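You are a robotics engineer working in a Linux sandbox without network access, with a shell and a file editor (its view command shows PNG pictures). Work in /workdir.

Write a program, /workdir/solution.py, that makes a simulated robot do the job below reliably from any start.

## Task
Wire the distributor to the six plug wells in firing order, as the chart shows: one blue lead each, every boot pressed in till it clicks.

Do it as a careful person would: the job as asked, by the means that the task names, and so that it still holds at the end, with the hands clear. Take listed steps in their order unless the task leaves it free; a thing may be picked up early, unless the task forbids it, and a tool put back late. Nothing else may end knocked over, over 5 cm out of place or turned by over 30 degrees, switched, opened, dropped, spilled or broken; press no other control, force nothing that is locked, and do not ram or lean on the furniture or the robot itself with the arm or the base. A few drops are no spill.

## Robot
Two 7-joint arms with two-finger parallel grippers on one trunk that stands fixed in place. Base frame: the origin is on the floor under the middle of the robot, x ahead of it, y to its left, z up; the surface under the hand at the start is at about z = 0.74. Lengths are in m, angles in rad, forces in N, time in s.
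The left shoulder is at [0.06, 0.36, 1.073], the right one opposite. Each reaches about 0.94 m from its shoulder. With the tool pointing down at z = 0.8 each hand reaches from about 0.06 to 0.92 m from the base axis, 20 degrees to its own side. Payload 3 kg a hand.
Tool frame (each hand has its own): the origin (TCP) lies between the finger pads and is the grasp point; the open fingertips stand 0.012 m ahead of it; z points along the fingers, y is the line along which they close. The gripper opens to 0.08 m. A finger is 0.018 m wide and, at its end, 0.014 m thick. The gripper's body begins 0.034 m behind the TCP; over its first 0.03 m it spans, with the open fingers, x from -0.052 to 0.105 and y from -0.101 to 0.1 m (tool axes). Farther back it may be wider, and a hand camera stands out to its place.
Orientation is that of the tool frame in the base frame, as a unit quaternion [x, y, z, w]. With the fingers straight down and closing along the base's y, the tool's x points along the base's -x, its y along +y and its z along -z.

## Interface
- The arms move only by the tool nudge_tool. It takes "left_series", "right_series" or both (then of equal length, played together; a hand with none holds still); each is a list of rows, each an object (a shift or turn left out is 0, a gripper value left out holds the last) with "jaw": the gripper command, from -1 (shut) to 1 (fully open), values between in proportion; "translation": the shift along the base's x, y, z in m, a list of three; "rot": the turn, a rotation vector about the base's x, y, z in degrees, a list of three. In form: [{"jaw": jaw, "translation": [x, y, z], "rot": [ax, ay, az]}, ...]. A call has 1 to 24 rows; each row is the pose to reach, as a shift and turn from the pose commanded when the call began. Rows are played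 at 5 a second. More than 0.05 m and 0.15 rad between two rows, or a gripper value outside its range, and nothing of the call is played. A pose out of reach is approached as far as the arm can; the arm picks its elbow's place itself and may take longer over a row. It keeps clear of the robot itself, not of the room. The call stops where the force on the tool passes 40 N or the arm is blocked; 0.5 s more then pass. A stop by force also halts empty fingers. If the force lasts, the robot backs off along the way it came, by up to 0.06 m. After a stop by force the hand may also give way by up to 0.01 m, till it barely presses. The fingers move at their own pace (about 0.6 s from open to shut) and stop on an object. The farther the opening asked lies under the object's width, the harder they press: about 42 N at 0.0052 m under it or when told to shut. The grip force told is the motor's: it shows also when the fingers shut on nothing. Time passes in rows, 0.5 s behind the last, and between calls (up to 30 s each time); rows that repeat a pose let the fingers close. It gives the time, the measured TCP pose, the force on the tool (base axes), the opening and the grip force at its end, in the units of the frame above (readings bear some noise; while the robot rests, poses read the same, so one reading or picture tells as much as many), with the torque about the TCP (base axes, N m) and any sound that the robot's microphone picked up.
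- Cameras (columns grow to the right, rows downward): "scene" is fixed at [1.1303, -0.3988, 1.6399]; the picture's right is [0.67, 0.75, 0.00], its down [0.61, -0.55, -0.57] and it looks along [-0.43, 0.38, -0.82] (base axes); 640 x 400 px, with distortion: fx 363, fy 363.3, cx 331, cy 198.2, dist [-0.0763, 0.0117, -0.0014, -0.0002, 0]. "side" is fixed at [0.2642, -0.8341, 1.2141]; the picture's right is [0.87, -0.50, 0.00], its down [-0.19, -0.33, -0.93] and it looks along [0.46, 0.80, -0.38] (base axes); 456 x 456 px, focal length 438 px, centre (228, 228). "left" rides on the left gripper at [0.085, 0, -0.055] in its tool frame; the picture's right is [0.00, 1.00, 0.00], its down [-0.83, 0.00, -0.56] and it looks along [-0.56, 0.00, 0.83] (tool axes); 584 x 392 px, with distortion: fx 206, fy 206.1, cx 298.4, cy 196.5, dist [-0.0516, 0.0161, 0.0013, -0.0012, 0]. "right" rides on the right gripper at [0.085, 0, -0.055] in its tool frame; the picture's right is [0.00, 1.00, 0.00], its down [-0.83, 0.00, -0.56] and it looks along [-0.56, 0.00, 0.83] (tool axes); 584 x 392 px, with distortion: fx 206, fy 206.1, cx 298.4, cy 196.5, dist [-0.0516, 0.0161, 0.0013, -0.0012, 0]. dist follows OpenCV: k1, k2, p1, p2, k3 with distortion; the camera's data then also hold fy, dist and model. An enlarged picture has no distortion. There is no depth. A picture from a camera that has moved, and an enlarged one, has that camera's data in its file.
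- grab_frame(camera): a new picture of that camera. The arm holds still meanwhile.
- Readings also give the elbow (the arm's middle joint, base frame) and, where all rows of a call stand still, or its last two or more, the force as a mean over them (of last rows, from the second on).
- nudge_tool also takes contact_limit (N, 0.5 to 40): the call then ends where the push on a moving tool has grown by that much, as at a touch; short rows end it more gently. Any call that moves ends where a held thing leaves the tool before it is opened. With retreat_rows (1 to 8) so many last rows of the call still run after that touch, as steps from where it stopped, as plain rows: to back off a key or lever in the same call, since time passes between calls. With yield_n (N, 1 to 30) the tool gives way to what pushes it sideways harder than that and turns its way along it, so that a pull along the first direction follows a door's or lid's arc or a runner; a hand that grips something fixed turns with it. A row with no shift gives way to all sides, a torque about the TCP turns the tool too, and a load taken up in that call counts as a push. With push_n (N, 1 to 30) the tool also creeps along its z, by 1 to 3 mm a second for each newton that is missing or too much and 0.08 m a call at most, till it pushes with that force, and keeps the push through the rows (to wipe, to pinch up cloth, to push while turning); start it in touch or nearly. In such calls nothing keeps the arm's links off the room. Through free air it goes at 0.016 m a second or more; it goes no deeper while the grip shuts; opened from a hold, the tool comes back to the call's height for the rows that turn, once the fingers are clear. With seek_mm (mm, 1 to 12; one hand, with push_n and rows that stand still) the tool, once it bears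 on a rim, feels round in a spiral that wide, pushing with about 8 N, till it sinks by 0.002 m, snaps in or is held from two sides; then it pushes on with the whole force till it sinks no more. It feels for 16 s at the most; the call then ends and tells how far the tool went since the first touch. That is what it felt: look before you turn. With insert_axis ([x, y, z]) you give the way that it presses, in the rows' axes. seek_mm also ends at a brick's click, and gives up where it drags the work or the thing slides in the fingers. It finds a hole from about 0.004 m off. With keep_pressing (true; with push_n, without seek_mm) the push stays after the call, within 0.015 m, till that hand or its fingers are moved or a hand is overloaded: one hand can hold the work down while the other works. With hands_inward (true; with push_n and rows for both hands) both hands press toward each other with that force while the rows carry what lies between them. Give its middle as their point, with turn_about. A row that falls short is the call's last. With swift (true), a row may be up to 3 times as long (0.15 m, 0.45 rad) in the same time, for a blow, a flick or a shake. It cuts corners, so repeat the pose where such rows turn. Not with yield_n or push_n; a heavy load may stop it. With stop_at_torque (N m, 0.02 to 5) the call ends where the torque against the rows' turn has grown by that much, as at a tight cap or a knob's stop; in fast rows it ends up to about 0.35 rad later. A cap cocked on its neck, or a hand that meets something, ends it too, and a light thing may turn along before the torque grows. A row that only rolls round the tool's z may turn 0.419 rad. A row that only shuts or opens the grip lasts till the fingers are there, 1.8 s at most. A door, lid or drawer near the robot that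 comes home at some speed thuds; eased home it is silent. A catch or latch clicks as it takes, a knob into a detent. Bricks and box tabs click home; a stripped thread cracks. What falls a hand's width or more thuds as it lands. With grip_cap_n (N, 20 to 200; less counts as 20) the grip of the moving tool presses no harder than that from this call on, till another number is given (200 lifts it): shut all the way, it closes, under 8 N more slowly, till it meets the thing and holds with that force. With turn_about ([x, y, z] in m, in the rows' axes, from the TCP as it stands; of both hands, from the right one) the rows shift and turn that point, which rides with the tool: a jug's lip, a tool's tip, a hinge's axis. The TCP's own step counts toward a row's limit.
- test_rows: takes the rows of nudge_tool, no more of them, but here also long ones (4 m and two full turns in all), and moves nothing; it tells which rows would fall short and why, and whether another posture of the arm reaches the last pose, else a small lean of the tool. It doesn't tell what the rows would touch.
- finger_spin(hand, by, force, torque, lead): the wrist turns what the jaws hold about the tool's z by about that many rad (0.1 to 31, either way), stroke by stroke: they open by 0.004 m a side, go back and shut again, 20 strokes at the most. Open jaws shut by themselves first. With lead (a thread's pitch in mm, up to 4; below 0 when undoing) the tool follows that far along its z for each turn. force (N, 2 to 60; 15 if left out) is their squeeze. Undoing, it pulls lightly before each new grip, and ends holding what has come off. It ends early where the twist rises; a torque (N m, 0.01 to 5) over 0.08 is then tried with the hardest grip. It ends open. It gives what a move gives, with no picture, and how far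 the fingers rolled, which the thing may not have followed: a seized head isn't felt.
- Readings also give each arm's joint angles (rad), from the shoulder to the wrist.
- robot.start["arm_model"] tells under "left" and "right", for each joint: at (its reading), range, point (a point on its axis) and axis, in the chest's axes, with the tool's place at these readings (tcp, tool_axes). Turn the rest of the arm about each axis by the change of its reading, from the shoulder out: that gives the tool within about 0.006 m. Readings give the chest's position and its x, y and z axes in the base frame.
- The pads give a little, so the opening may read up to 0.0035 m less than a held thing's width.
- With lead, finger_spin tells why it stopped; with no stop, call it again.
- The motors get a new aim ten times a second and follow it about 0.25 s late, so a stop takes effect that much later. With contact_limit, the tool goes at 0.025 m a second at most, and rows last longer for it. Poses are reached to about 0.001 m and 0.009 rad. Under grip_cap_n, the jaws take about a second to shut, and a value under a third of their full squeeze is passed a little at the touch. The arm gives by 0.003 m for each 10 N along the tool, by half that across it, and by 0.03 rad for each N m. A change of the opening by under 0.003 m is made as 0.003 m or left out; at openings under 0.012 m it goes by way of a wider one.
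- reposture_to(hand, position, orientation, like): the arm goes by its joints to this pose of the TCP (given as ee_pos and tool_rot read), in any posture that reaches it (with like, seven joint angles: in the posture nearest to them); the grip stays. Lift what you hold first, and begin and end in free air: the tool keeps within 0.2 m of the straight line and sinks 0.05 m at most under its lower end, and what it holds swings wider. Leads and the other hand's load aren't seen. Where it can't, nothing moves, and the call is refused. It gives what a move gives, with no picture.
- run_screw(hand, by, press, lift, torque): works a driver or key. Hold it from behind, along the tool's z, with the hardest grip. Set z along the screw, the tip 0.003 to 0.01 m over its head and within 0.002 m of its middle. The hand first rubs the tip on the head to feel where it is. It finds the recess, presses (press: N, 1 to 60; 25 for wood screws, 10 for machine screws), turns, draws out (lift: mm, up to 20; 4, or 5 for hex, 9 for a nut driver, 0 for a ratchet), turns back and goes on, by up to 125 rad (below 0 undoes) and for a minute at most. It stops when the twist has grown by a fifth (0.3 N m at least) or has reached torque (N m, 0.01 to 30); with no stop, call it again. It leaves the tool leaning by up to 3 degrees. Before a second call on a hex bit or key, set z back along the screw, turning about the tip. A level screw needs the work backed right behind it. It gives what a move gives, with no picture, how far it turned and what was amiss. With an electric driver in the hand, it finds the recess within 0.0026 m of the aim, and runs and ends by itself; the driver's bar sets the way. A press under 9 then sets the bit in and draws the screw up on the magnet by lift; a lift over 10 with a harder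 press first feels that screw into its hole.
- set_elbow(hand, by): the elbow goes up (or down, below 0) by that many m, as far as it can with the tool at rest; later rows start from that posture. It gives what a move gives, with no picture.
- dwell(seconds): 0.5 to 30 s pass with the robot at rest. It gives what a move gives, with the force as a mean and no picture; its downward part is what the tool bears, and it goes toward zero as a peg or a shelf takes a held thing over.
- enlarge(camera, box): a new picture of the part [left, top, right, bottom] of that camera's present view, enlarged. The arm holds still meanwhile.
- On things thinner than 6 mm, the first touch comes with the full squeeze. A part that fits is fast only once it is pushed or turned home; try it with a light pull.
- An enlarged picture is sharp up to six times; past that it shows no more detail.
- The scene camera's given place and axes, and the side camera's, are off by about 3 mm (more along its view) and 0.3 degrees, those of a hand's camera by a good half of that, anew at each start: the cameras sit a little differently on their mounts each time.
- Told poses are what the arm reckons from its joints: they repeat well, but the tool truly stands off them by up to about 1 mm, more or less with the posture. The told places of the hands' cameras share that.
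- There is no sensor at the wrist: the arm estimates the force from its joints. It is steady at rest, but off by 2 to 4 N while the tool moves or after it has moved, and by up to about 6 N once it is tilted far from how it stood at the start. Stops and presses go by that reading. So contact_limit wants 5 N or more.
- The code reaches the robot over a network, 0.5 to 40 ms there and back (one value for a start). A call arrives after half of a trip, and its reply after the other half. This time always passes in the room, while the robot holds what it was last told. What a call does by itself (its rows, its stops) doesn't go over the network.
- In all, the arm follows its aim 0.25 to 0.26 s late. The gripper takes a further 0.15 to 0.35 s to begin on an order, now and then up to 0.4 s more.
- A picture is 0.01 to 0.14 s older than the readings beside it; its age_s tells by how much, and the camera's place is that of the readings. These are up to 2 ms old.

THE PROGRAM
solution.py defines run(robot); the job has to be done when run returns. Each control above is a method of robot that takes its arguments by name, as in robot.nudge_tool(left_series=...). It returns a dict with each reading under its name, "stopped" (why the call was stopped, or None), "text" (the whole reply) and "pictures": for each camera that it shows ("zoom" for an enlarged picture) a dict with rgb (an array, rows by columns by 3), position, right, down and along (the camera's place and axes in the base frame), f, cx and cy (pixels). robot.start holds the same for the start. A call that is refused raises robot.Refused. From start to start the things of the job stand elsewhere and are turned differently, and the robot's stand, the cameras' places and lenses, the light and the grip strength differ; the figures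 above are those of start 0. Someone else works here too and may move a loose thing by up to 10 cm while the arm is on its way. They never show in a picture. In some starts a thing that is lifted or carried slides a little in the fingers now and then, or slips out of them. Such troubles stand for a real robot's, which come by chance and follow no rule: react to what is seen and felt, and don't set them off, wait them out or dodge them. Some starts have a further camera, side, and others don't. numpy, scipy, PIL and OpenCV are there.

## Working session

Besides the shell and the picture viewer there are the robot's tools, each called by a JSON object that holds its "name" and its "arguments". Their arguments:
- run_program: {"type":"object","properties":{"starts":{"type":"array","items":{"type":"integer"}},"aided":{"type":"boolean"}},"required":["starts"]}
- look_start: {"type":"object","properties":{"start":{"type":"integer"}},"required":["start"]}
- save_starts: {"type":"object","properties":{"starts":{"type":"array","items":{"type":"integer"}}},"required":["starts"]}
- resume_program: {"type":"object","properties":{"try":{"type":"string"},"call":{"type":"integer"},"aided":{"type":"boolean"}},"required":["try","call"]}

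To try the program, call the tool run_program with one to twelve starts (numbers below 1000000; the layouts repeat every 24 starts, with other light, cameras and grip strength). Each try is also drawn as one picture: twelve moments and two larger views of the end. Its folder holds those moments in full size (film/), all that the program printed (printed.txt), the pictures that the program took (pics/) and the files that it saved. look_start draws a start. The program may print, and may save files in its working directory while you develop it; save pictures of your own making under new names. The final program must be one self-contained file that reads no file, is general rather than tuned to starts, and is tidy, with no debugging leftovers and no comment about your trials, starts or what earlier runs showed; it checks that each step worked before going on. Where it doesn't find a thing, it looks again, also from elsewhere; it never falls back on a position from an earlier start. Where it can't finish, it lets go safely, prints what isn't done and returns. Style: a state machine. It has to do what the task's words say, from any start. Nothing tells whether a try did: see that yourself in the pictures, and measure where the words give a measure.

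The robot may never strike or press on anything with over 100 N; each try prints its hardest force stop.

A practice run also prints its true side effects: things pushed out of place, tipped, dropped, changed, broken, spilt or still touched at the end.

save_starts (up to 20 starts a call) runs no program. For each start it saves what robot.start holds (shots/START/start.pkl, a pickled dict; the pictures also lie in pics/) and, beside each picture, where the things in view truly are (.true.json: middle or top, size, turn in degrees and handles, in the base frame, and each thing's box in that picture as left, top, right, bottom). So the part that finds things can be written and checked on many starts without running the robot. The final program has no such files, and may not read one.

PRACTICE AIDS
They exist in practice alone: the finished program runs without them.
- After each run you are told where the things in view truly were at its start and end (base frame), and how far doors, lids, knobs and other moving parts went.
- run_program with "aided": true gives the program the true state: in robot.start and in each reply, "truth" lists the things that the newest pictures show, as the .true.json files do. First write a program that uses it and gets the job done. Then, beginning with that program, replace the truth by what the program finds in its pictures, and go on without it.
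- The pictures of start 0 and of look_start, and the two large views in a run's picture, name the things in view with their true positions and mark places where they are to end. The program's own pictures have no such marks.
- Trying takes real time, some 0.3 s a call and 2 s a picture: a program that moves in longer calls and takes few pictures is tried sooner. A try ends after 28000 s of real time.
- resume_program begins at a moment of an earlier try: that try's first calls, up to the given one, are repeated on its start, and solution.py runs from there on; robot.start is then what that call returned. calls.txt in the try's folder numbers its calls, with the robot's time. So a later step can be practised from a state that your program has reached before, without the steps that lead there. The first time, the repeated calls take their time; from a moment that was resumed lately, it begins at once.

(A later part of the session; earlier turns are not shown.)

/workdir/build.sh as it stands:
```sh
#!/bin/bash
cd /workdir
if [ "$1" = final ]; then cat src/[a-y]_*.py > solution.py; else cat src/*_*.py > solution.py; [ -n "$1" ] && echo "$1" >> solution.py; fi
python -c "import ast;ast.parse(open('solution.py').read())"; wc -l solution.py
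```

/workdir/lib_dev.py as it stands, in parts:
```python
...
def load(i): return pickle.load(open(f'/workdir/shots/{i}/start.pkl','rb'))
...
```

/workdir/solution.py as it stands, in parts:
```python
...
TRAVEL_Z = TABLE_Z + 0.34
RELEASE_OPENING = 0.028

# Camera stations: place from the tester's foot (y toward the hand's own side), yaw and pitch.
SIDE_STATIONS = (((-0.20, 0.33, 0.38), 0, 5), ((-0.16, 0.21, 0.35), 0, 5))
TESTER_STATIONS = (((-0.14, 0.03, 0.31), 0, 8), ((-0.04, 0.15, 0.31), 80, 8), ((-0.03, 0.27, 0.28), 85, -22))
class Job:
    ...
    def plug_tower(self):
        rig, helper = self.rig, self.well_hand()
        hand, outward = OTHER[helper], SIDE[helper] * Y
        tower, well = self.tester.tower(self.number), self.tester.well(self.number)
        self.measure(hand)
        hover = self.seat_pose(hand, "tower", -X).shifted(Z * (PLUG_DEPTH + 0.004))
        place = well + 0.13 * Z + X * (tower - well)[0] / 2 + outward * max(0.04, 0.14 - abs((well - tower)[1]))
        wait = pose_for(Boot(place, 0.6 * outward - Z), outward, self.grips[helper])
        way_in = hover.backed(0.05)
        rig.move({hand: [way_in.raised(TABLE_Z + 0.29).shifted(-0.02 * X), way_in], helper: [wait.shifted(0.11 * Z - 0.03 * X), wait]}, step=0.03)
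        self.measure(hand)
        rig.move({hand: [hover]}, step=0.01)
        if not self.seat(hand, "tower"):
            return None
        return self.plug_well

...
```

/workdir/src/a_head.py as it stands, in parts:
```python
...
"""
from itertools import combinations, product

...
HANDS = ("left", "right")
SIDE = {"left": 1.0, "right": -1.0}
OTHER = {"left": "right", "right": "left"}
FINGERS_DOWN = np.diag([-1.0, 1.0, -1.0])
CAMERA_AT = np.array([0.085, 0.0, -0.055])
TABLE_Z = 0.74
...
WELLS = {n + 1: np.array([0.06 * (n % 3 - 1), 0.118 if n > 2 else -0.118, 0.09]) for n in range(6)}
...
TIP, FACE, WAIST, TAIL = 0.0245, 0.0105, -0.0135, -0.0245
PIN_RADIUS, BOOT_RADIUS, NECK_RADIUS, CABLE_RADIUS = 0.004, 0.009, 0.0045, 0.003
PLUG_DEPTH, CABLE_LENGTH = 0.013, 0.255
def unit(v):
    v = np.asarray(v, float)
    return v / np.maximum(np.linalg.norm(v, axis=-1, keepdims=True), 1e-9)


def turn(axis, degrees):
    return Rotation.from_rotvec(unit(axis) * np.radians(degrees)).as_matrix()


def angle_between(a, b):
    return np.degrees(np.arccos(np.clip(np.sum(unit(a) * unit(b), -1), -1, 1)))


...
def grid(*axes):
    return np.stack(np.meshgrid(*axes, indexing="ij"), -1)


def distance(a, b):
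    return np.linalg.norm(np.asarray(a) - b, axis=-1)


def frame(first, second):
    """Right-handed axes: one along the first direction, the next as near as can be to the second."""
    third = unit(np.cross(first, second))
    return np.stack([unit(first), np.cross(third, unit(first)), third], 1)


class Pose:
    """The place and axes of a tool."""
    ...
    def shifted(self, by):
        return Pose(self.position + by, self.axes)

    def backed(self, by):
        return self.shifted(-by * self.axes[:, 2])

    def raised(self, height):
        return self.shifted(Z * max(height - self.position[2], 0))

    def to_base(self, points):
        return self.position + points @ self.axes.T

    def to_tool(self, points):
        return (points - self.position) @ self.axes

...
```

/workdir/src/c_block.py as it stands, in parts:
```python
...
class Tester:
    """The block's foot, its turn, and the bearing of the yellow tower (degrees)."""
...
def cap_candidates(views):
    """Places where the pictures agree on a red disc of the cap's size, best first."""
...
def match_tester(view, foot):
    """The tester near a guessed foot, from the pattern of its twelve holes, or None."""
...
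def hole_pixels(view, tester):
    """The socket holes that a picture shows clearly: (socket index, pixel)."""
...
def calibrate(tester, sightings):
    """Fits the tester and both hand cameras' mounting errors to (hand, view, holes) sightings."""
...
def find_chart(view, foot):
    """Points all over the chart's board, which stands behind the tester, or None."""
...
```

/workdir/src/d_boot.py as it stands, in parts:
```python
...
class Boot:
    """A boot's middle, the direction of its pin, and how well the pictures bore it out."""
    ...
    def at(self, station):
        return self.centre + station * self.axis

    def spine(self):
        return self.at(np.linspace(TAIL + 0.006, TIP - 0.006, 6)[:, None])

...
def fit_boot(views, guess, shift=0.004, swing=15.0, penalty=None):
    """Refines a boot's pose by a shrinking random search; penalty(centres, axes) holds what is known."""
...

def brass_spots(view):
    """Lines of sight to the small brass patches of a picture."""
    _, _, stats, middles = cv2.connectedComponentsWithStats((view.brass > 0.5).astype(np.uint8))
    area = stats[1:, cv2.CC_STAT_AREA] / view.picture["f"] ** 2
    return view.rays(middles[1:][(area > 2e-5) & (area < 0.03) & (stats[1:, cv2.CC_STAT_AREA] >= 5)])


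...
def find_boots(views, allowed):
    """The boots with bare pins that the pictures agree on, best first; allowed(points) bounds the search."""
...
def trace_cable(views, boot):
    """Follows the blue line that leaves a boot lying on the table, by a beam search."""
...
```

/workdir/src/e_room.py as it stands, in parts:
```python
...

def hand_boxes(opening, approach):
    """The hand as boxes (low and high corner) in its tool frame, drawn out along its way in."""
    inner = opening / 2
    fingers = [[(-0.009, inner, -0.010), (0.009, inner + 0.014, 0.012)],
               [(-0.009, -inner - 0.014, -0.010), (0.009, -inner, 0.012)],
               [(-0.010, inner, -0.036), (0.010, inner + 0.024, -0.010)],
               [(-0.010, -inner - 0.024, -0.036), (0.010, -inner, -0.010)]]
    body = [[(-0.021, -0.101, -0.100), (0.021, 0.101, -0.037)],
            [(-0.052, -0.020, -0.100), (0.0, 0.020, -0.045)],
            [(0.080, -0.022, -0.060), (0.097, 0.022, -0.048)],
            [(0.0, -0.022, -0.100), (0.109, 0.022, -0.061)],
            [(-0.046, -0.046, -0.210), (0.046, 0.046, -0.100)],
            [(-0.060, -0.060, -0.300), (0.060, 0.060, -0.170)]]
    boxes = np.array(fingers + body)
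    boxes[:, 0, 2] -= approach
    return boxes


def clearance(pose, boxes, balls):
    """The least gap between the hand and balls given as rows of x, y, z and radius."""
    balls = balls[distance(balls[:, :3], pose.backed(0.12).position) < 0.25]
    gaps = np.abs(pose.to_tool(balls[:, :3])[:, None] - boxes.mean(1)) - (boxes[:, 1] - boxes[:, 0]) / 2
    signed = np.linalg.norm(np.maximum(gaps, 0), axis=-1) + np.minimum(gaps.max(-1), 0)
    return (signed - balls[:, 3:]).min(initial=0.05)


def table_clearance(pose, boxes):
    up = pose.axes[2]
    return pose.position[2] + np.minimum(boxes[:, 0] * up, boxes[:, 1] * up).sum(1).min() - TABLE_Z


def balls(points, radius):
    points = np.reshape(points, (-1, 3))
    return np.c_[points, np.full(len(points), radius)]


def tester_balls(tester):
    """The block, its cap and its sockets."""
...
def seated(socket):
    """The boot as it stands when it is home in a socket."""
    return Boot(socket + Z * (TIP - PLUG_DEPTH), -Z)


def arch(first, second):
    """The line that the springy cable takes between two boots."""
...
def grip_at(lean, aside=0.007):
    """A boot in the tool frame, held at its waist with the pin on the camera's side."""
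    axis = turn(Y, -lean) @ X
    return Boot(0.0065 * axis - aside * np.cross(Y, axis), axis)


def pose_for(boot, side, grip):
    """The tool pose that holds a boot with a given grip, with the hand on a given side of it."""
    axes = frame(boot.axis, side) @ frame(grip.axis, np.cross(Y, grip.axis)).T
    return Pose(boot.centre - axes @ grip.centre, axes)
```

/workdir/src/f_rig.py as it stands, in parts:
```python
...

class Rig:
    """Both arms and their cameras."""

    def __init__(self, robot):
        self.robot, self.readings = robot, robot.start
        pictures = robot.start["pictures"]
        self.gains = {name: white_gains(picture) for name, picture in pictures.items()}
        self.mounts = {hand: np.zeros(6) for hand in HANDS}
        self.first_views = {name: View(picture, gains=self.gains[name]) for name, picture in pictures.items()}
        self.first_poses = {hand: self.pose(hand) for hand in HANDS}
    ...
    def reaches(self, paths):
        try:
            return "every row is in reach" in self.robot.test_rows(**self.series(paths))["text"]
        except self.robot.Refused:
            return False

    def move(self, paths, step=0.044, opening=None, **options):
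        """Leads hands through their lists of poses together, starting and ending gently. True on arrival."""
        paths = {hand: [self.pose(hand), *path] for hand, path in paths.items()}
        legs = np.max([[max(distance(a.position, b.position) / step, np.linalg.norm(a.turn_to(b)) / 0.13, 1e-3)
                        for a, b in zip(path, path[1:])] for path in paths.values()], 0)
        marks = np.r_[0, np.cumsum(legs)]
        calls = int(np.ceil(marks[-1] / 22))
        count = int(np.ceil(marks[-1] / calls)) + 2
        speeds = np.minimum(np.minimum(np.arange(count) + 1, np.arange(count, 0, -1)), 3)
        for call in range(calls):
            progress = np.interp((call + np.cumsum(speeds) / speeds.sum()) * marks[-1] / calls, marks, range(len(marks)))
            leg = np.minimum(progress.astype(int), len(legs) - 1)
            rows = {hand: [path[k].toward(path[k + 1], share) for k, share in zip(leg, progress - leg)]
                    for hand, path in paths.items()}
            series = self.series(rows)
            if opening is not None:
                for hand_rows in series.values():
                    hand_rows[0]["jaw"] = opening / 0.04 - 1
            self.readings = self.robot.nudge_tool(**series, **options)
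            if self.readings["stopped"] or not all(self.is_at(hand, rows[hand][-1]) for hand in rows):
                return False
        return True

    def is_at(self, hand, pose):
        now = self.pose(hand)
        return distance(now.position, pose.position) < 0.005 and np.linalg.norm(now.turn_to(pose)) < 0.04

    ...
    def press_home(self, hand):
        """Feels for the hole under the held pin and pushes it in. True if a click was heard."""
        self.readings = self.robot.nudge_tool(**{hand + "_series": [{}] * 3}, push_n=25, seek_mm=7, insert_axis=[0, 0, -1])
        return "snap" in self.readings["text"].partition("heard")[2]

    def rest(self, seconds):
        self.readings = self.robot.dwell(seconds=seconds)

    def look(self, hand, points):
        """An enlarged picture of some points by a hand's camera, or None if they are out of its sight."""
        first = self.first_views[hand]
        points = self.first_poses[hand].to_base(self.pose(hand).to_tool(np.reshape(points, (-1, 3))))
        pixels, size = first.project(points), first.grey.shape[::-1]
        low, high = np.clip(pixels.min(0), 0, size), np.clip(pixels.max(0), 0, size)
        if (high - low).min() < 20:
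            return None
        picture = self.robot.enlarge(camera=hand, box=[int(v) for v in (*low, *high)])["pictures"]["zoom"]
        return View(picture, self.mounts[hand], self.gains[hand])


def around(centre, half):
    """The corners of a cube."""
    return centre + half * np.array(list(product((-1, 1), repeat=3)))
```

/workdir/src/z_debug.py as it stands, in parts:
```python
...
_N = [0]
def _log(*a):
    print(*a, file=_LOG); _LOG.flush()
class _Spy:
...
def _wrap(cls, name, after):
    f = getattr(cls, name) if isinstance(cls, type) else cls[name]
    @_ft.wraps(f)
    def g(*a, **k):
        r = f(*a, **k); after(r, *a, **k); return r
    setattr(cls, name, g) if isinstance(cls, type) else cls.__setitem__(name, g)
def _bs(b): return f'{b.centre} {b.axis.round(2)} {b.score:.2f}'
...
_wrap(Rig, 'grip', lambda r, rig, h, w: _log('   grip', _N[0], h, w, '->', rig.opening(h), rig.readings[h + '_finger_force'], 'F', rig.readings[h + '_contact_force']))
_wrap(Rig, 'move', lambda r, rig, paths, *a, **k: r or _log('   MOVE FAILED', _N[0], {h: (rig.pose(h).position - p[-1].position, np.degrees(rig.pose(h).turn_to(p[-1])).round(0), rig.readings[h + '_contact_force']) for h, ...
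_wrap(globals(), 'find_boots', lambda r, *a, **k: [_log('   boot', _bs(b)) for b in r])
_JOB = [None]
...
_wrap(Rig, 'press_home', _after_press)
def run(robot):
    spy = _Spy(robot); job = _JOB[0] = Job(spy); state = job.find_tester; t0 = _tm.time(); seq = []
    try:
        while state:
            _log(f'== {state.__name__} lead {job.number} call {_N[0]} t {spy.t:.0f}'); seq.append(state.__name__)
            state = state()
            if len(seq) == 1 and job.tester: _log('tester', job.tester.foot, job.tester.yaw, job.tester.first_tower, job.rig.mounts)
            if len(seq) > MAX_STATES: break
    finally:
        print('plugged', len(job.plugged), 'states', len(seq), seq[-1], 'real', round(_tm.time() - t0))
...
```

```bash
cd /workdir; python - <<'E'
p='src/f_rig.py'; s=open(p).read()
s=s.replace('''class Rig:
''','''class Setback(Exception):
    """A step did not go as planned."""


class Rig:
''')
s=s.replace('''starting and ending gently. True on arrival."""''','''starting and ending gently."""''')
s=s.replace('''            if self.readings["stopped"] or not all(self.is_at(hand, rows[hand][-1]) for hand in rows):
                return False
        return True
''','''            if not all(self.is_at(hand, rows[hand][-1]) for hand in rows):
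                raise Setback(self.readings["stopped"] or "the arm fell short")
''')
s=s.replace('''if they are out of its sight''','''if they are out of its sight''')
s=s.replace('''by a hand's camera, or None if they are out of its sight."""''','''by a hand's camera."""''').replace('''            return None
        picture = self.robot''','''            raise Setback("the place is out of the camera's sight")
        picture = self.robot''')
open(p,'w').write(s)
p='src/e_room.py'; s=open(p).read()
s+='''def lying_grasps(boot, fixed, loose):
    """Ways to take a lying boot with a grip that can plug it: (cost, pose, grip, opening)."""
    bearing = angle_between(boot.axis * [1, 1, 0], -X)
    for lean, roll, yaw, opening in product((42, 30), (0, -6, 6), (0, -12, 12), (0.036, 0.027)):
        turned = Boot(boot.centre, turn(Z, yaw) @ boot.axis)
        grip = grip_at(lean, 0.008 + abs(roll) * 0.0002)
        pose, boxes = pose_for(turned, turn(turned.axis, roll) @ Z, grip), hand_boxes(opening, 0.06)
        room = clearance(pose, boxes, fixed)
        if bearing < 125 and room > 0.003 and table_clearance(pose, boxes) > -0.001:
            awkward = (42 - lean) / 24 + abs(roll) / 12 + abs(yaw) / 12 + (0.036 - opening) * 30 + (bearing / 90) ** 2
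            tight = 100 * max(0.008 - room, 0) + 600 * max(0.002 - clearance(pose, boxes, loose), 0)
            yield awkward + tight, pose, grip, opening


def towing_grasps(boot, cable, fixed, loose):
    """Ways to pinch a lying lead anywhere: (cost, pose, length of lead on the camera's side, opening)."""
    stations = np.linspace(0, CABLE_LENGTH, len(cable)) - TAIL
    holds = [(boot.centre, boot.axis, 0.0, 2 * BOOT_RADIUS)]
    holds += [(cable[k], unit(cable[k - 1] - cable[k + 1]), stations[k], 2 * CABLE_RADIUS) for k in range(2, len(cable) - 2, 2)]
    for (point, along, station, width), sign, yaw, lean in product(holds, (1, -1), (0, 25, -25, 50, -50), (0, -18, 18)):
        heading = turn(Z, yaw) @ unit(sign * along * [1, 1, 0])
        if angle_between(heading, -X) > 100:
            continue
        opening = (width + 0.012 + 0.018 * np.sin(np.radians(abs(yaw)))) / np.cos(np.radians(yaw))
        pose = pose_for(Boot(point, heading), Z, Boot(0.008 * Z, turn(Y, -lean) @ X))
        boxes = hand_boxes(opening, 0.08)
        pose = pose.shifted(Z * (0.0005 - table_clearance(pose, boxes)))
        room = clearance(pose, boxes, fixed)
        if room > 0.003:
            ahead = station if sign > 0 else CABLE_LENGTH - 2 * TAIL - station
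            tight = 150 * max(0.012 - room, 0) + 600 * max(0.002 - clearance(pose, boxes, loose), 0)
            yield abs(yaw) / 25 + abs(lean) / 30 + 10 * ahead + tight, pose, ahead, opening


def seat_poses(socket, grip, preferred, fixed, arches):
    """Tool poses that put a held boot home in a socket without touching anything firm, best first."""
    boxes = np.concatenate([hand_boxes(RELEASE_OPENING, 0.05), hand_boxes(2 * BOOT_RADIUS, 0)[:2]])
    options = []
    for swing in range(-130, 131, 10):
        pose = pose_for(seated(socket), turn(Z, swing) @ preferred, grip)
        room = clearance(pose, boxes, fixed)
        if room > 0:
            brushing = max(0.015 - clearance(pose, boxes, arches), 0)
            options.append((abs(swing) / 40 + 200 * max(0.005 - room, 0) + 30 * brushing, pose))
    return [pose for _, pose in sorted(options, key=lambda option: option[0])]


'''
s=s.replace('''def hand_boxes''','''RELEASE_OPENING = 0.028


def hand_boxes''',1)
open(p,'w').write(s)
E
cat > src/g_job.py <<'E'
# ---------------------------------------------------------------- the job

# Far towers first: the hand comes to the cap from the robot's side.
LEAD_ORDER = (2, 5, 3, 4, 6, 1)
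ENDS = ("tower", "well")
TRAVEL_Z = TABLE_Z + 0.34
CATCH_GRIP = grip_at(47)
HOVER = Z * (PLUG_DEPTH + 0.004)
MOST_SETBACKS = 30

# Camera stations: place from the tester's foot (y toward the hand's own side), yaw and pitch.
PARKED = ((-0.20, 0.33, 0.38), 0, 5)
SIDE_STATIONS = ((PARKED, ((-0.16, 0.21, 0.35), 0, 5)),
                 (((-0.10, 0.36, 0.36), 30, 12), ((-0.14, 0.18, 0.38), 0, 15), ((-0.02, 0.27, 0.38), 0, 10)))
TESTER_STATIONS = (((-0.14, 0.03, 0.31), 0, 8), ((-0.04, 0.15, 0.31), 80, 8), ((-0.03, 0.27, 0.28), 85, -22))
CHART_STATION = ((-0.17, 0.08, 0.33), 5, -22)


def cheapest(options, count=10):
    return sorted(options, key=lambda option: option[0])[:count]


class Job:
    """The state machine: each state does one step, checks it, and returns the next state."""

    def __init__(self, robot):
        self.rig = Rig(robot)
        self.tester = self.chart = None
        self.number = None      # the lead in work
        self.grips = {}         # hand: the boot it holds, in its tool frame
        self.plugged = set()    # (end, number) of the boots that have clicked home
        self.plan = None        # the chosen way to take a lying lead
        self.tried = []         # where lying leads have been reached for
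        self.misses = Counter()

    def run(self):
        state, setbacks = self.find_tester, 0
        while state:
            try:
                state = state()
            except (Setback, self.rig.robot.Refused) as setback:
                print(f"Setback in {state.__name__}: {setback}")
                setbacks += 1
                self.misses[state.__name__, self.number] += 1
                state = None if state == self.give_up else self.recover if setbacks < MOST_SETBACKS else self.give_up
        missing = [f"{end} {number}" for number in WELLS for end in ENDS if (end, number) not in self.plugged]
        print("Not plugged: " + ", ".join(missing) if missing else "All six leads are plugged in.")

    # ---- what is where

    def station(self, hand, station, foot=None):
        place, yaw, pitch = station
        axes = turn(Z, -SIDE[hand] * yaw) @ turn(Y, pitch) @ FINGERS_DOWN
        foot = self.tester.foot if foot is None else foot
        return Pose(foot + np.multiply(place, [1, SIDE[hand], 1]) - axes @ CAMERA_AT, axes)

    def hand_for(self, end):
        well_hand = "left" if WELLS[self.number][1] > 0 else "right"
        return well_hand if end == "well" else OTHER[well_hand]

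    def socket(self, end, number):
        return self.tester.tower(number) if end == "tower" else self.tester.well(number)

    def ends_plugged(self, number):
        return [end for end in ENDS if (end, number) in self.plugged]

    def held(self, hand):
        return self.grips[hand].to_base(self.rig.pose(hand))

    def presented(self, hand):
        """Where a hand holds its boot out, so that the other end hangs before the other hand."""
        outward = SIDE[hand] * Y
        return Boot(self.tester.foot + 0.1 * outward + np.array([-0.15, 0, 0.4]), outward - Z)

    def hanging(self, hand):
        """Where that other end comes to rest for this hand."""
        outward = SIDE[hand] * Y
        return Boot(self.presented(OTHER[hand]).centre + 0.215 * outward - 0.13 * Z, 0.45 * outward - Z)

    def fixed_balls(self, but=None):
        boots = [seated(self.socket(*key)).spine() for key in self.plugged if key != but]
        return np.concatenate([tester_balls(self.tester), balls(boots, BOOT_RADIUS), balls(self.chart, 0.012)])

    def arch_balls(self):
        done = [number for number in WELLS if len(self.ends_plugged(number)) == 2]
        return balls([arch(seated(self.tester.tower(n)), seated(self.tester.well(n))) for n in done], CABLE_RADIUS)

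    def seat_pose(self, end, grip):
        """The best reachable pose for plugging or unplugging an end of the lead in work, or None."""
        hand, socket = self.hand_for(end), self.socket(end, self.number)
        preferred = -X if end == "tower" else SIDE[hand] * Y
        poses = seat_poses(socket, grip, preferred, self.fixed_balls(but=(end, self.number)), self.arch_balls())
        for pose in poses[:8]:
            if self.rig.reaches({hand: [pose.backed(0.07).raised(TRAVEL_Z), pose.backed(0.07), pose]}, alone=True):
                return pose
        return None

    # ---- small steps

    def park(self, hand):
        pose = self.rig.pose(hand)
        self.rig.move({hand: [pose.raised(TRAVEL_Z), self.station(hand, PARKED)]})

    def let_go(self, hand):
        self.grips.pop(hand, None)
        self.rig.grip(hand, max(RELEASE_OPENING, self.rig.opening(hand)))
        self.rig.move({hand: [self.rig.pose(hand).backed(0.07)]}, step=0.02)

    def close_on_boot(self, hand, grip):
        self.rig.grip(hand, 0)
        if not 0.014 < self.rig.opening(hand) < 0.021:
            raise Setback("the fingers did not close on a boot")
        self.grips[hand] = grip

    def reach_down(self, hand, pose):
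        self.rig.move({hand: [pose.backed(0.02)]}, step=0.02, contact_limit=12)
        self.rig.move({hand: [pose]}, step=0.004, contact_limit=8)

    def check_grip(self, hand):
        """Measures how the boot sits in the fingers. False if it can no longer be plugged like that."""
        if self.rig.opening(hand) < 0.003:
            raise Setback("the lead has left the fingers")
        pose, held = self.rig.pose(hand), self.held(hand)
        boot = fit_held_boot(self.rig.look(hand, around(held.centre, 0.03)), pose, held)
        if boot.score < 0.5 or self.rig.opening(hand) < 0.014:
            return False
        self.grips[hand] = boot.to_tool(pose)
        return True

    def press_in(self, end):
        """From just over the socket: pushes the boot home, and lets go once it has clicked at full depth."""
        hand, socket = self.hand_for(end), self.socket(end, self.number)
        clicked = self.rig.press_home(hand)
        if not clicked or self.held(hand).at(TIP)[2] > socket[2] - 0.006:
            self.rig.move({hand: [self.rig.pose(hand).shifted(0.025 * Z)]}, step=0.004)
            raise Setback("no click")
        self.plugged.add((end, self.number))
        self.let_go(hand)
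        self.park(hand)

    # ---- states

    def find_tester(self):
        rig = self.rig
        for foot in cap_candidates(rig.first_views.values()):
            rig.move({hand: [self.station(hand, PARKED, foot)] for hand in HANDS})
            sightings = []
            for hand in HANDS:
                if self.chart is None:
                    rig.move({hand: [self.station(hand, CHART_STATION, foot)]})
                    self.chart = find_chart(rig.look(hand, foot + grid([0.1, 0.4], [-0.35, 0.35], [0, 0.25])), foot)
                for station in TESTER_STATIONS:
                    rig.move({hand: [self.station(hand, station, foot)]})
                    sightings.append((hand, rig.look(hand, foot + grid([-0.09, 0.09], [-0.15, 0.15], [0.09]))))
                rig.move({hand: [self.station(hand, PARKED, foot)]})
            tester = next(filter(None, (match_tester(view, foot) for _, view in sightings)), None)
            if tester:
                self.tester, rig.mounts = calibrate(tester, [(h, view, hole_pixels(view, tester)) for h, view in sightings])
                return self.decide
        return self.give_up

    def decide(self):
        unfinished = [number for number in LEAD_ORDER if len(self.ends_plugged(number)) < 2]
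        if not unfinished:
            return self.inspect
        self.number = unfinished[0]
        if self.ends_plugged(self.number):
            return self.plug_well if self.grips else self.unplug
        return (self.find_lead, self.present, self.plug_tower)[len(self.grips)]

    def find_lead(self):
        """Looks over the table, the well's side first, and chooses how to take a lead."""
        rig, foot = self.rig, self.tester.foot
        for stations, hand in product(SIDE_STATIONS, (self.hand_for("well"), self.hand_for("tower"))):
            views = []
            for station in stations:
                rig.move({hand: [self.station(hand, station)]})
                views.append(rig.look(hand, foot + grid([-0.27, 0.33], [SIDE[hand] * 0.08, SIDE[hand] * 0.52], [0])))
            direct, towing = self.grasp_options(views)
            for cost, state, boot, pose, *rest in cheapest(direct) and cheapest(direct) + cheapest(towing) or cheapest(towing):
                if rig.reaches({hand: [pose.backed(0.06).raised(TRAVEL_Z), pose.backed(0.06), pose]}):
                    self.plan = hand, boot, pose, *rest
                    self.tried.append(pose.position)
                    return state
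            self.park(hand)
        return self.give_up

    def grasp_options(self, views):
        boots = find_boots(views, lambda p: (p[:, 2] > TABLE_Z - 0.01) & (p[:, 2] < TABLE_Z + 0.27))
        boots = [settled(boot) for boot in boots]
        cables = [trace_cable(views, boot) for boot in boots]
        fixed, arches = self.fixed_balls(), self.arch_balls()
        leads = []
        for boot, cable in zip(boots, cables):
            others = [(b, c) for b, c in zip(boots, cables) if b is not boot and distance(b.at(TAIL), cable[-1]) > 0.025]
            leads.append((boot, cable, np.concatenate([balls([b.spine() for b, _ in others], BOOT_RADIUS),
                                                       balls([c for _, c in others], CABLE_RADIUS), arches])))

        def repeats(pose):
            return sum(distance(pose.position, place) < 0.02 for place in self.tried)

        direct = [(cost + 2 * repeats(pose), self.pick, boot, pose, *rest) for boot, _, loose in leads
                  for cost, pose, *rest in lying_grasps(boot, fixed, loose)]
        if direct and cheapest(direct)[0][0] < 4:
            return direct, []
        towing = [(cost + 2 * repeats(pose), self.tow, boot, pose, *rest) for boot, cable, loose in leads
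                  for cost, pose, *rest in towing_grasps(boot, cable, fixed, loose)]
        return ([] if towing else direct), towing

    def tow(self):
        """Moves a lead that lies too tight to the open table beside the tester."""
        rig = self.rig
        hand, _, pose, ahead, opening = self.plan
        rig.move({hand: [pose.backed(0.07).raised(TRAVEL_Z), pose.backed(0.07)]}, opening=opening)
        self.reach_down(hand, pose)
        rig.grip(hand, 0)
        if rig.opening(hand) < 0.002:
            raise Setback("the fingers closed on nothing")
        heading = pose.axes[:, 0] * [1, 1, 0]
        place = self.tester.foot + np.array([ahead - 0.15, SIDE[hand] * 0.31, pose.position[2] - TABLE_Z + 0.008])
        goal = Pose(place, frame(-X, Z) @ frame(heading, Z).T @ pose.axes)
        rig.move({hand: [pose.shifted(0.08 * Z), goal.shifted(0.07 * Z), goal]}, step=0.015)
        self.let_go(hand)
        self.park(hand)
        return self.find_lead

    def pick(self):
        rig = self.rig
        hand, boot, pose, grip, opening = self.plan
        rig.move({hand: [pose.backed(0.05).raised(TRAVEL_Z - 0.04), pose.backed(0.05)]}, opening=opening)
        seen = fit_lying_boot(rig.look(hand, around(boot.centre, 0.035)), boot)
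        if seen.score < 0.45:
            raise Setback("the boot is not where it was seen")
        pose = pose.shifted(seen.centre - boot.centre)
        self.reach_down(hand, pose)
        self.close_on_boot(hand, grip)
        aloft = Boot([*seen.centre[:2], TABLE_Z + 0.42], unit(seen.axis * [1, 1, 0]) - Z)
        rig.move({hand: [pose.shifted(0.12 * Z), pose_for(aloft, Z, grip)]}, step=0.03)
        return self.present

    def present(self):
        (hand,) = self.grips
        pose = self.rig.pose(hand).raised(TABLE_Z + 0.4)
        self.rig.move({hand: [pose, pose_for(self.presented(hand), SIDE[hand] * Y, self.grips[hand])]}, step=0.03)
        return self.catch

    def catch(self):
        """The free hand takes the hanging boot out of the air."""
        rig, hand = self.rig, OTHER[next(iter(self.grips))]
        outward, expected = SIDE[hand] * Y, self.hanging(hand)
        wider = 0.04 * min(self.misses["catch", self.number], 2)
        views = []
        for side in (outward - X, outward):
            rig.move({hand: [pose_for(expected, side, CATCH_GRIP).backed(0.1).shifted((0.04 + wider) * unit(side))]}, opening=0.05)
            if not views:
                rig.rest(3.5)
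            views.append(rig.look(hand, around(expected.centre, 0.06 + wider)))
        boots = find_boots(views, lambda p: (distance(p, expected.centre) < 0.2) & (distance(p, self.held(OTHER[hand]).centre) > 0.08))
        if not boots:
            raise Setback("no hanging boot was seen")
        side = outward - 0.5 * X
        rig.move({hand: [pose_for(boots[0], side, CATCH_GRIP).backed(0.045)]}, step=0.03)
        boot = fit_boot(views + [rig.look(hand, around(boots[0].centre, 0.035))], boots[0], 0.002, 5)
        if boot.score < 0.5:
            raise Setback("the hanging boot has moved")
        pose = pose_for(boot, side, CATCH_GRIP)
        rig.move({hand: [pose.backed(0.03), pose]}, step=0.015)
        self.close_on_boot(hand, CATCH_GRIP)
        return self.plug_tower

    def regrip(self, hand):
        """With both ends held: this hand lets its end hang, to catch it anew."""
        keeper = OTHER[hand]
        goals = {keeper: pose_for(self.presented(keeper), SIDE[keeper] * Y, self.grips[keeper]),
                 hand: pose_for(self.hanging(hand), SIDE[hand] * Y - 0.5 * X, CATCH_GRIP)}
        self.rig.move({h: [self.rig.pose(h).raised(TABLE_Z + 0.29), goals[h]] for h in HANDS}, step=0.03)
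        self.let_go(hand)
        raise Setback(f"the {hand} hand's grip will not do")

    def plug_tower(self):
        """One hand plugs the tower while the other holds the far end over its well."""
        rig, hand, helper = self.rig, self.hand_for("tower"), self.hand_for("well")
        tower, well = (self.socket(end, self.number) for end in ENDS)
        if not (self.check_grip(helper) and seat_poses(well, self.grips[helper], SIDE[helper] * Y, self.fixed_balls(), self.arch_balls())):
            return self.regrip(helper)
        seat = self.check_grip(hand) and self.seat_pose("tower", self.grips[hand])
        if not seat:
            return self.regrip(hand)
        outward, across = SIDE[helper] * Y, well - tower
        place = well + 0.13 * Z - X * across[0] / 2 + outward * max(0.04, 0.14 - abs(across[1]))
        waiting = pose_for(Boot(place, 0.6 * outward - Z), outward, self.grips[helper])
        way_in = seat.shifted(HOVER).backed(0.05)
        rig.move({hand: [way_in.backed(0.025).raised(TABLE_Z + 0.29), way_in],
                  helper: [waiting.shifted(0.11 * Z - 0.03 * X), waiting]}, step=0.03)
        self.finish_approach("tower", seat)
        return self.decide

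    def finish_approach(self, end, seat):
        """Measures the grip once more, as the boot may have slid on the way, and plugs it."""
        hand, socket = self.hand_for(end), self.socket(end, self.number)
        side = seat.axes @ np.cross(Y, self.grips[hand].axis)
        if not self.check_grip(hand):
            raise Setback("the boot has slid in the fingers")
        poses = seat_poses(socket, self.grips[hand], side, self.fixed_balls(), self.arch_balls())
        if not poses:
            raise Setback("the boot has slid in the fingers")
        self.rig.move({hand: [poses[0].shifted(HOVER)]}, step=0.01)
        self.press_in(end)

    def plug_well(self):
        hand = self.hand_for("well")
        outward = SIDE[hand] * Y
        usable = self.misses["plug_well", self.number] % 3 < 2 and self.check_grip(hand)
        seat = usable and self.seat_pose("well", self.grips[hand])
        if not seat:
            self.let_go(hand)
            raise Setback("the grip will not do")
        hover = seat.shifted(HOVER)
        self.rig.move({hand: [hover.shifted(0.09 * Z + 0.02 * outward), hover.shifted(0.02 * Z + 0.01 * outward)]}, step=0.025)
        self.finish_approach("well", seat)
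        return self.decide

    def unplug(self):
        """Takes a lead whose other end has got loose back out, to begin it anew."""
        rig, (end,) = self.rig, self.ends_plugged(self.number)
        hand, pose = self.hand_for(end), self.seat_pose(end, CATCH_GRIP)
        if not pose:
            return self.give_up
        rig.move({hand: [pose.backed(0.08).raised(TRAVEL_Z), pose.backed(0.06)]}, opening=RELEASE_OPENING)
        self.reach_down(hand, pose)
        self.close_on_boot(hand, CATCH_GRIP)
        self.plugged.remove((end, self.number))
        rig.move({hand: [pose.shifted(0.025 * Z)]}, step=0.004)
        rig.move({hand: [pose.shifted(0.025 * Z).backed(0.05)]}, step=0.02)
        return self.present

    def recover(self):
        """Takes stock of what the hands hold, and brings the empty ones clear."""
        for hand in HANDS:
            if hand not in self.grips or self.rig.opening(hand) < 0.003:
                if not self.tester or not self.rig.is_at(hand, self.station(hand, PARKED)):
                    self.let_go(hand)
                    if self.tester:
                        self.park(hand)
        return self.decide if self.tester else self.find_tester

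    def inspect(self):
        rig = self.rig
        for hand in HANDS:
            for station in (((-0.16, 0.21, 0.35), 0, 5), ((0.0, 0.33, 0.25), 85, -22)):
                rig.move({hand: [self.station(hand, station)]})
                rig.look(hand, self.tester.foot + grid([-0.09, 0.09], [-0.15, 0.15], [0.09, 0.15]))
            self.park(hand)
        return None

    def give_up(self):
        for hand in list(self.grips):
            self.let_go(hand)
        return None


def run(robot):
    Job(robot).run()
E
python - <<'E'
p='/workdir/src/d_boot.py'; s=open(p).read()
s=s.replace('''def brass_spots''','''def fit_lying_boot(view, boot):
    """Refines a boot in one close picture, keeping to its known height and slope."""
    return fit_boot([view], boot, 0.003, 6, lambda centres, axes: (
        ((centres[:, 2] - boot.centre[2]) / 0.003) ** 2 + ((axes[:, 2] - boot.axis[2]) / 0.15) ** 2))


def fit_held_boot(view, pose, boot):
    """Refines a boot that lies between the pads of the hand whose camera took the picture."""
    across = pose.axes[:, 1]
    return fit_boot([view], boot, 0.004, 10, lambda centres, axes: (
        ((centres - pose.position) @ across / 0.004) ** 2 + (axes @ across / 0.2) ** 2))


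def settled(boot):
    """A boot that is at about the table's height lies flat on it."""
    if boot.centre[2] > TABLE_Z + BOOT_RADIUS + 0.004:
        return boot
    return Boot([*boot.centre[:2], TABLE_Z + BOOT_RADIUS], boot.axis * [1, 1, 0], boot.score)


def brass_spots''')
open(p,'w').write(s)
p='/workdir/src/a_head.py'; s=open(p).read()
s=s.replace('from itertools','from collections import Counter\nfrom itertools'); open(p,'w').write(s)
p='/workdir/src/g_job.py'; s=open(p).read()
s=s.replace(', alone=True','').replace('cheapest(direct) and cheapest(direct) + cheapest(towing) or cheapest(towing)','cheapest(direct + towing)'); open(p,'w').write(s)
p='/workdir/src/z_debug.py'; s=open(p).read()
import re
s=s[:s.index("_wrap(Rig, 'move'")]+s[s.index("_wrap(globals(), 'find_boots'"):s.index('def run(robot)')]+'''
def _after_held(r, view, pose, boot):
    t = r.to_tool(pose); _log('   held', _bs(t), 'lean %.1f' % np.degrees(np.arctan2(t.axis[2], t.axis[0])), 'tip moved', (r.at(TIP) - boot.at(TIP)) @ pose.axes)
_wrap(globals(), 'fit_held_boot', _after_held)
_wrap(globals(), 'fit_lying_boot', lambda r, v, b: _log('   lying', _bs(r), 'moved', r.centre - b.centre))
def _after_seat(r, job, end, grip):
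    if r: h = r.axes @ np.cross(Y, grip.axis); _log('   seat bearing %.0f' % np.degrees(np.arctan2(h[1], h[0])))
_wrap(Job, 'seat_pose', _after_seat)
_STATES = ('find_tester', 'find_lead', 'tow', 'pick', 'present', 'catch', 'plug_tower', 'plug_well', 'unplug', 'recover', 'inspect', 'give_up')
_SEQ = []; _SPY = [None]
class _Stop(BaseException): pass
def _state(name):
    f = getattr(Job, name)
    @_ft.wraps(f)
    def g(job):
        _log(f'== {name} lead {job.number} call {_N[0]} t {_SPY[0].t:.0f}'); _SEQ.append(name)
        if job.tester: _pk.dump({k: v for k, v in vars(job).items() if k not in ('rig', 'tester', 'grips', 'plan')} | dict(tester=(job.tester.foot, job.tester.yaw, job.tester.first_tower), grips={h: (b.centre, b.axis) for h, b in job.grips.items()}, mounts=job.rig.mounts, state=name), open(f'state{_N[0]:03d}.pkl', 'wb'))
        if len(_SEQ) > MAX_STATES: raise _Stop()
        if name in ('pick', 'tow'): _log('   plan', job.plan[0], _bs(job.plan[1]), 'tcp', job.plan[2].position, 'z', job.plan[2].axes[:, 2].round(2), 'x', job.plan[2].axes[:, 0].round(2), job.plan[-1])
        try: r = f(job)
        except (Setback, _SPY[0].Refused) as e:
            _log('   SETBACK', _N[0], e, {h: (job.rig.pose(h).position, job.rig.opening(h), job.rig.readings[h + '_contact_force']) for h in HANDS}); raise
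        if name == 'find_tester' and job.tester: _log('   tester', job.tester.foot, '%.2f %.2f' % (job.tester.yaw, job.tester.first_tower), job.rig.mounts, 'chart', job.chart is not None and job.chart[[0, -24], :2].ravel())
        return r
    setattr(Job, name, g)
for _s in _STATES: _state(_s)
MAX_STATES = 150
RESUME = None
def run(robot):
    spy = _SPY[0] = _Spy(robot); t0 = _tm.time()
    if RESUME:
        d = _pk.load(open('/workdir/runs/%s/state%03d.pkl' % RESUME, 'rb')); now = robot.start; _N[0] = RESUME[1]
        spy.start = _pk.load(open('/workdir/runs/%s/start.pkl' % RESUME[0], 'rb'))
    _pk.dump(spy.start, open('start.pkl', 'wb'))
    job = _JOB[0] = Job(spy)
    if RESUME:
        job.rig.mounts = d.pop('mounts'); job.tester = Tester(*d.pop('tester')); job.grips = {h: Boot(*b) for h, b in d.pop('grips').items()}
        name = d.pop('state'); vars(job).update(d); job.rig.rest(0.5); job.find_tester = getattr(job, name)
    try: job.run()
    except _Stop: pass
    finally: print('plugged', len(job.plugged), 'states', len(_SEQ), 'real', round(_tm.time() - t0))
'''
open(p,'w').write(s)
E
./build.sh
```

```text
1129 solution.py
```

{"name": "run_program", "arguments": {"starts": [0,14]}}

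```text
start 0: the program ran to its end; ended at 532 s after 352 calls; force stops 0; side effects: none; picture: runs/013_start0/film.png
truly, at the start (base frame, m): ignition lead middle [0.716, -0.222, 0.745]; lead boot middle [0.566, -0.231, 0.749], turned -84.0 degrees; lead boot middle [0.865, -0.201, 0.749], turned -84.0 degrees; ignition lead middle [0.717, -0.282, 0.745]; lead boot middle [0.566, -0.28, 0.749], turned -88.0 degrees; lead boot middle [0.867, -0.271, 0.749], turned -88.0 degrees; ignition lead middle [0.767, -0.36, 0.745]; lead boot middle [0.616, -0.367, 0.749], turned -85.0 degrees; lead boot middle [0.916, -0.34, 0.749], turned -85.0 degrees; ignition lead middle [0.717, 0.216, 0.745]; lead boot middle [0.566, 0.212, 0.749], turned -91.0 degrees; lead boot middle [0.867, 0.208, 0.749], turned -91.0 degrees; ignition lead middle [0.709, 0.265, 0.745]; lead boot middle [0.559, 0.249, 0.749], turned -86.0 degrees; lead boot middle [0.86, 0.269, 0.749], turned -86.0 degrees; ignition lead middle [0.724, 0.327, 0.745]
truly, at the end (base frame, m): ignition lead middle [0.716, -0.222, 0.745]; lead boot middle [0.566, -0.231, 0.749], turned -84.0 degrees; lead boot middle [0.865, -0.201, 0.749], turned -84.0 degrees; ignition lead middle [0.774, -0.07, 0.913]; lead boot middle [0.73, -0.138, 0.842], turned -9.0 degrees; lead boot middle [0.77, 0.003, 0.854], turned 54.0 degrees; ignition lead middle [0.775, -0.095, 0.927]; lead boot middle [0.79, -0.138, 0.842], turned 0.0 degrees; lead boot middle [0.731, -0.065, 0.854], turned 37.0 degrees; ignition lead middle [0.717, 0.216, 0.745]; lead boot middle [0.566, 0.21, 0.749], turned -89.0 degrees; lead boot middle [0.867, 0.208, 0.75], turned -91.0 degrees; ignition lead middle [0.725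, 0.105, 0.886]; lead boot middle [0.716, 0.168, 0.775], turned -111.0 degrees; lead boot middle [0.73, 0.027, 0.854], turned 125.0 degrees; ignition lead middle [0.753, 0.031, 0.924]
Setback in plug_tower: no click
Setback in plug_tower: no click
Setback in plug_tower: no click
Setback in plug_tower: no click
Setback in plug_tower: no click
Setback in plug_tower: no click
Setback in plug_tower: no click
Setback in plug_well: no click
Setback in plug_well: no click
Setback in plug_well: the grip will not do
Setback in recover: the arm fell short
Setback in plug_tower: no click
Setback in plug_well: no click
Setback in plug_tower: no click
Setback in plug_tower: no click
Setback in plug_tower: the arm fell short
Setback in recover: the arm fell short
Setback in recover: the arm fell short
Setback in recover: the arm fell short
Setback in recover: the arm fell short
Setback in recover: the arm fell short
Setback in recover: the arm fell short
Setback in recover: the arm fell short
Setback in recover: the arm fell short
Setback in recover: the arm fell short
Setback in recover: the arm fell short
Setback in recover: the arm fell short
Setback in recover: the arm fell short
Setback in recover: the arm fell short
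Setback in recover: the arm fell short
Not plugged: tower 1, well 1, well 4, tower 6, well 6
plugged 7 states 72 real 1083

start 14: the program ran to its end; ended at 133 s after 108 calls; force stops 0; side effects: none; picture: runs/013_start14/film.png
truly, at the start (base frame, m): ignition lead middle [0.505, -0.304, 0.745]; lead boot middle [0.354, -0.3, 0.749], turned -89.0 degrees; lead boot middle [0.655, -0.296, 0.749], turned -89.0 degrees; ignition lead middle [0.544, -0.344, 0.745]; lead boot middle [0.394, -0.335, 0.749], turned -91.0 degrees; lead boot middle [0.695, -0.34, 0.749], turned -91.0 degrees; ignition lead middle [0.581, -0.433, 0.745]; lead boot middle [0.431, -0.45, 0.749], turned -81.0 degrees; lead boot middle [0.728, -0.405, 0.749], turned -81.0 degrees; ignition lead middle [0.512, 0.141, 0.745]; lead boot middle [0.361, 0.138, 0.749], turned -91.0 degrees; lead boot middle [0.662, 0.132, 0.749], turned -91.0 degrees; ignition lead middle [0.475, 0.188, 0.745]; lead boot middle [0.325, 0.186, 0.749], turned -91.0 degrees; lead boot middle [0.626, 0.179, 0.749], turned -91.0 degrees; ignition lead middle [0.604, 0.295, 0.745]
truly, at the end (base frame, m): ignition lead middle [0.505, -0.304, 0.745]; lead boot middle [0.354, -0.3, 0.749], turned -89.0 degrees; lead boot middle [0.655, -0.296, 0.749], turned -89.0 degrees; ignition lead middle [0.544, -0.344, 0.745]; lead boot middle [0.394, -0.335, 0.749], turned -91.0 degrees; lead boot middle [0.695, -0.34, 0.749], turned -91.0 degrees; ignition lead middle [0.58, -0.134, 0.905]; lead boot middle [0.575, -0.242, 0.825], turned -42.0 degrees; lead boot middle [0.57, -0.048, 0.854], turned 49.0 degrees; ignition lead middle [0.512, 0.141, 0.745]; lead boot middle [0.361, 0.138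, 0.749], turned -91.0 degrees; lead boot middle [0.662, 0.132, 0.749], turned -91.0 degrees; ignition lead middle [0.475, 0.188, 0.745]; lead boot middle [0.325, 0.186, 0.749], turned -91.0 degrees; lead boot middle [0.626, 0.179, 0.749], turned -91.0 degrees; ignition lead middle [0.604, 0.295, 0.745]
Setback in plug_tower: the arm fell short
Setback in recover: the arm fell short
Setback in recover: the arm fell short
Setback in recover: the arm fell short
Setback in recover: the arm fell short
Setback in recover: the arm fell short
Setback in recover: the arm fell short
Setback in recover: the arm fell short
Setback in recover: the arm fell short
Setback in recover: the arm fell short
Setback in recover: the arm fell short
Setback in recover: the arm fell short
Setback in recover: the arm fell short
Setback in recover: the arm fell short
Setback in recover: the arm fell short
Setback in recover: the arm fell short
Setback in recover: the arm fell short
Setback in recover: the arm fell short
Setback in recover: the arm fell short
Setback in recover: the arm fell short
Setback in recover: the arm fell short
Setback in recover: the arm fell short
Setback in recover: the arm fell short
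Setback in recover: the arm fell short
Setback in recover: the arm fell short
Setback in recover: the arm fell short
Setback in recover: the arm fell short
Setback in recover: the arm fell short
Setback in recover: the arm fell short
Setback in recover: the arm fell short
Not plugged: tower 1, well 1, well 2, tower 3, well 3, tower 4, well 4, tower 5, well 5, tower 6, well 6
plugged 1 states 36 real 199
```

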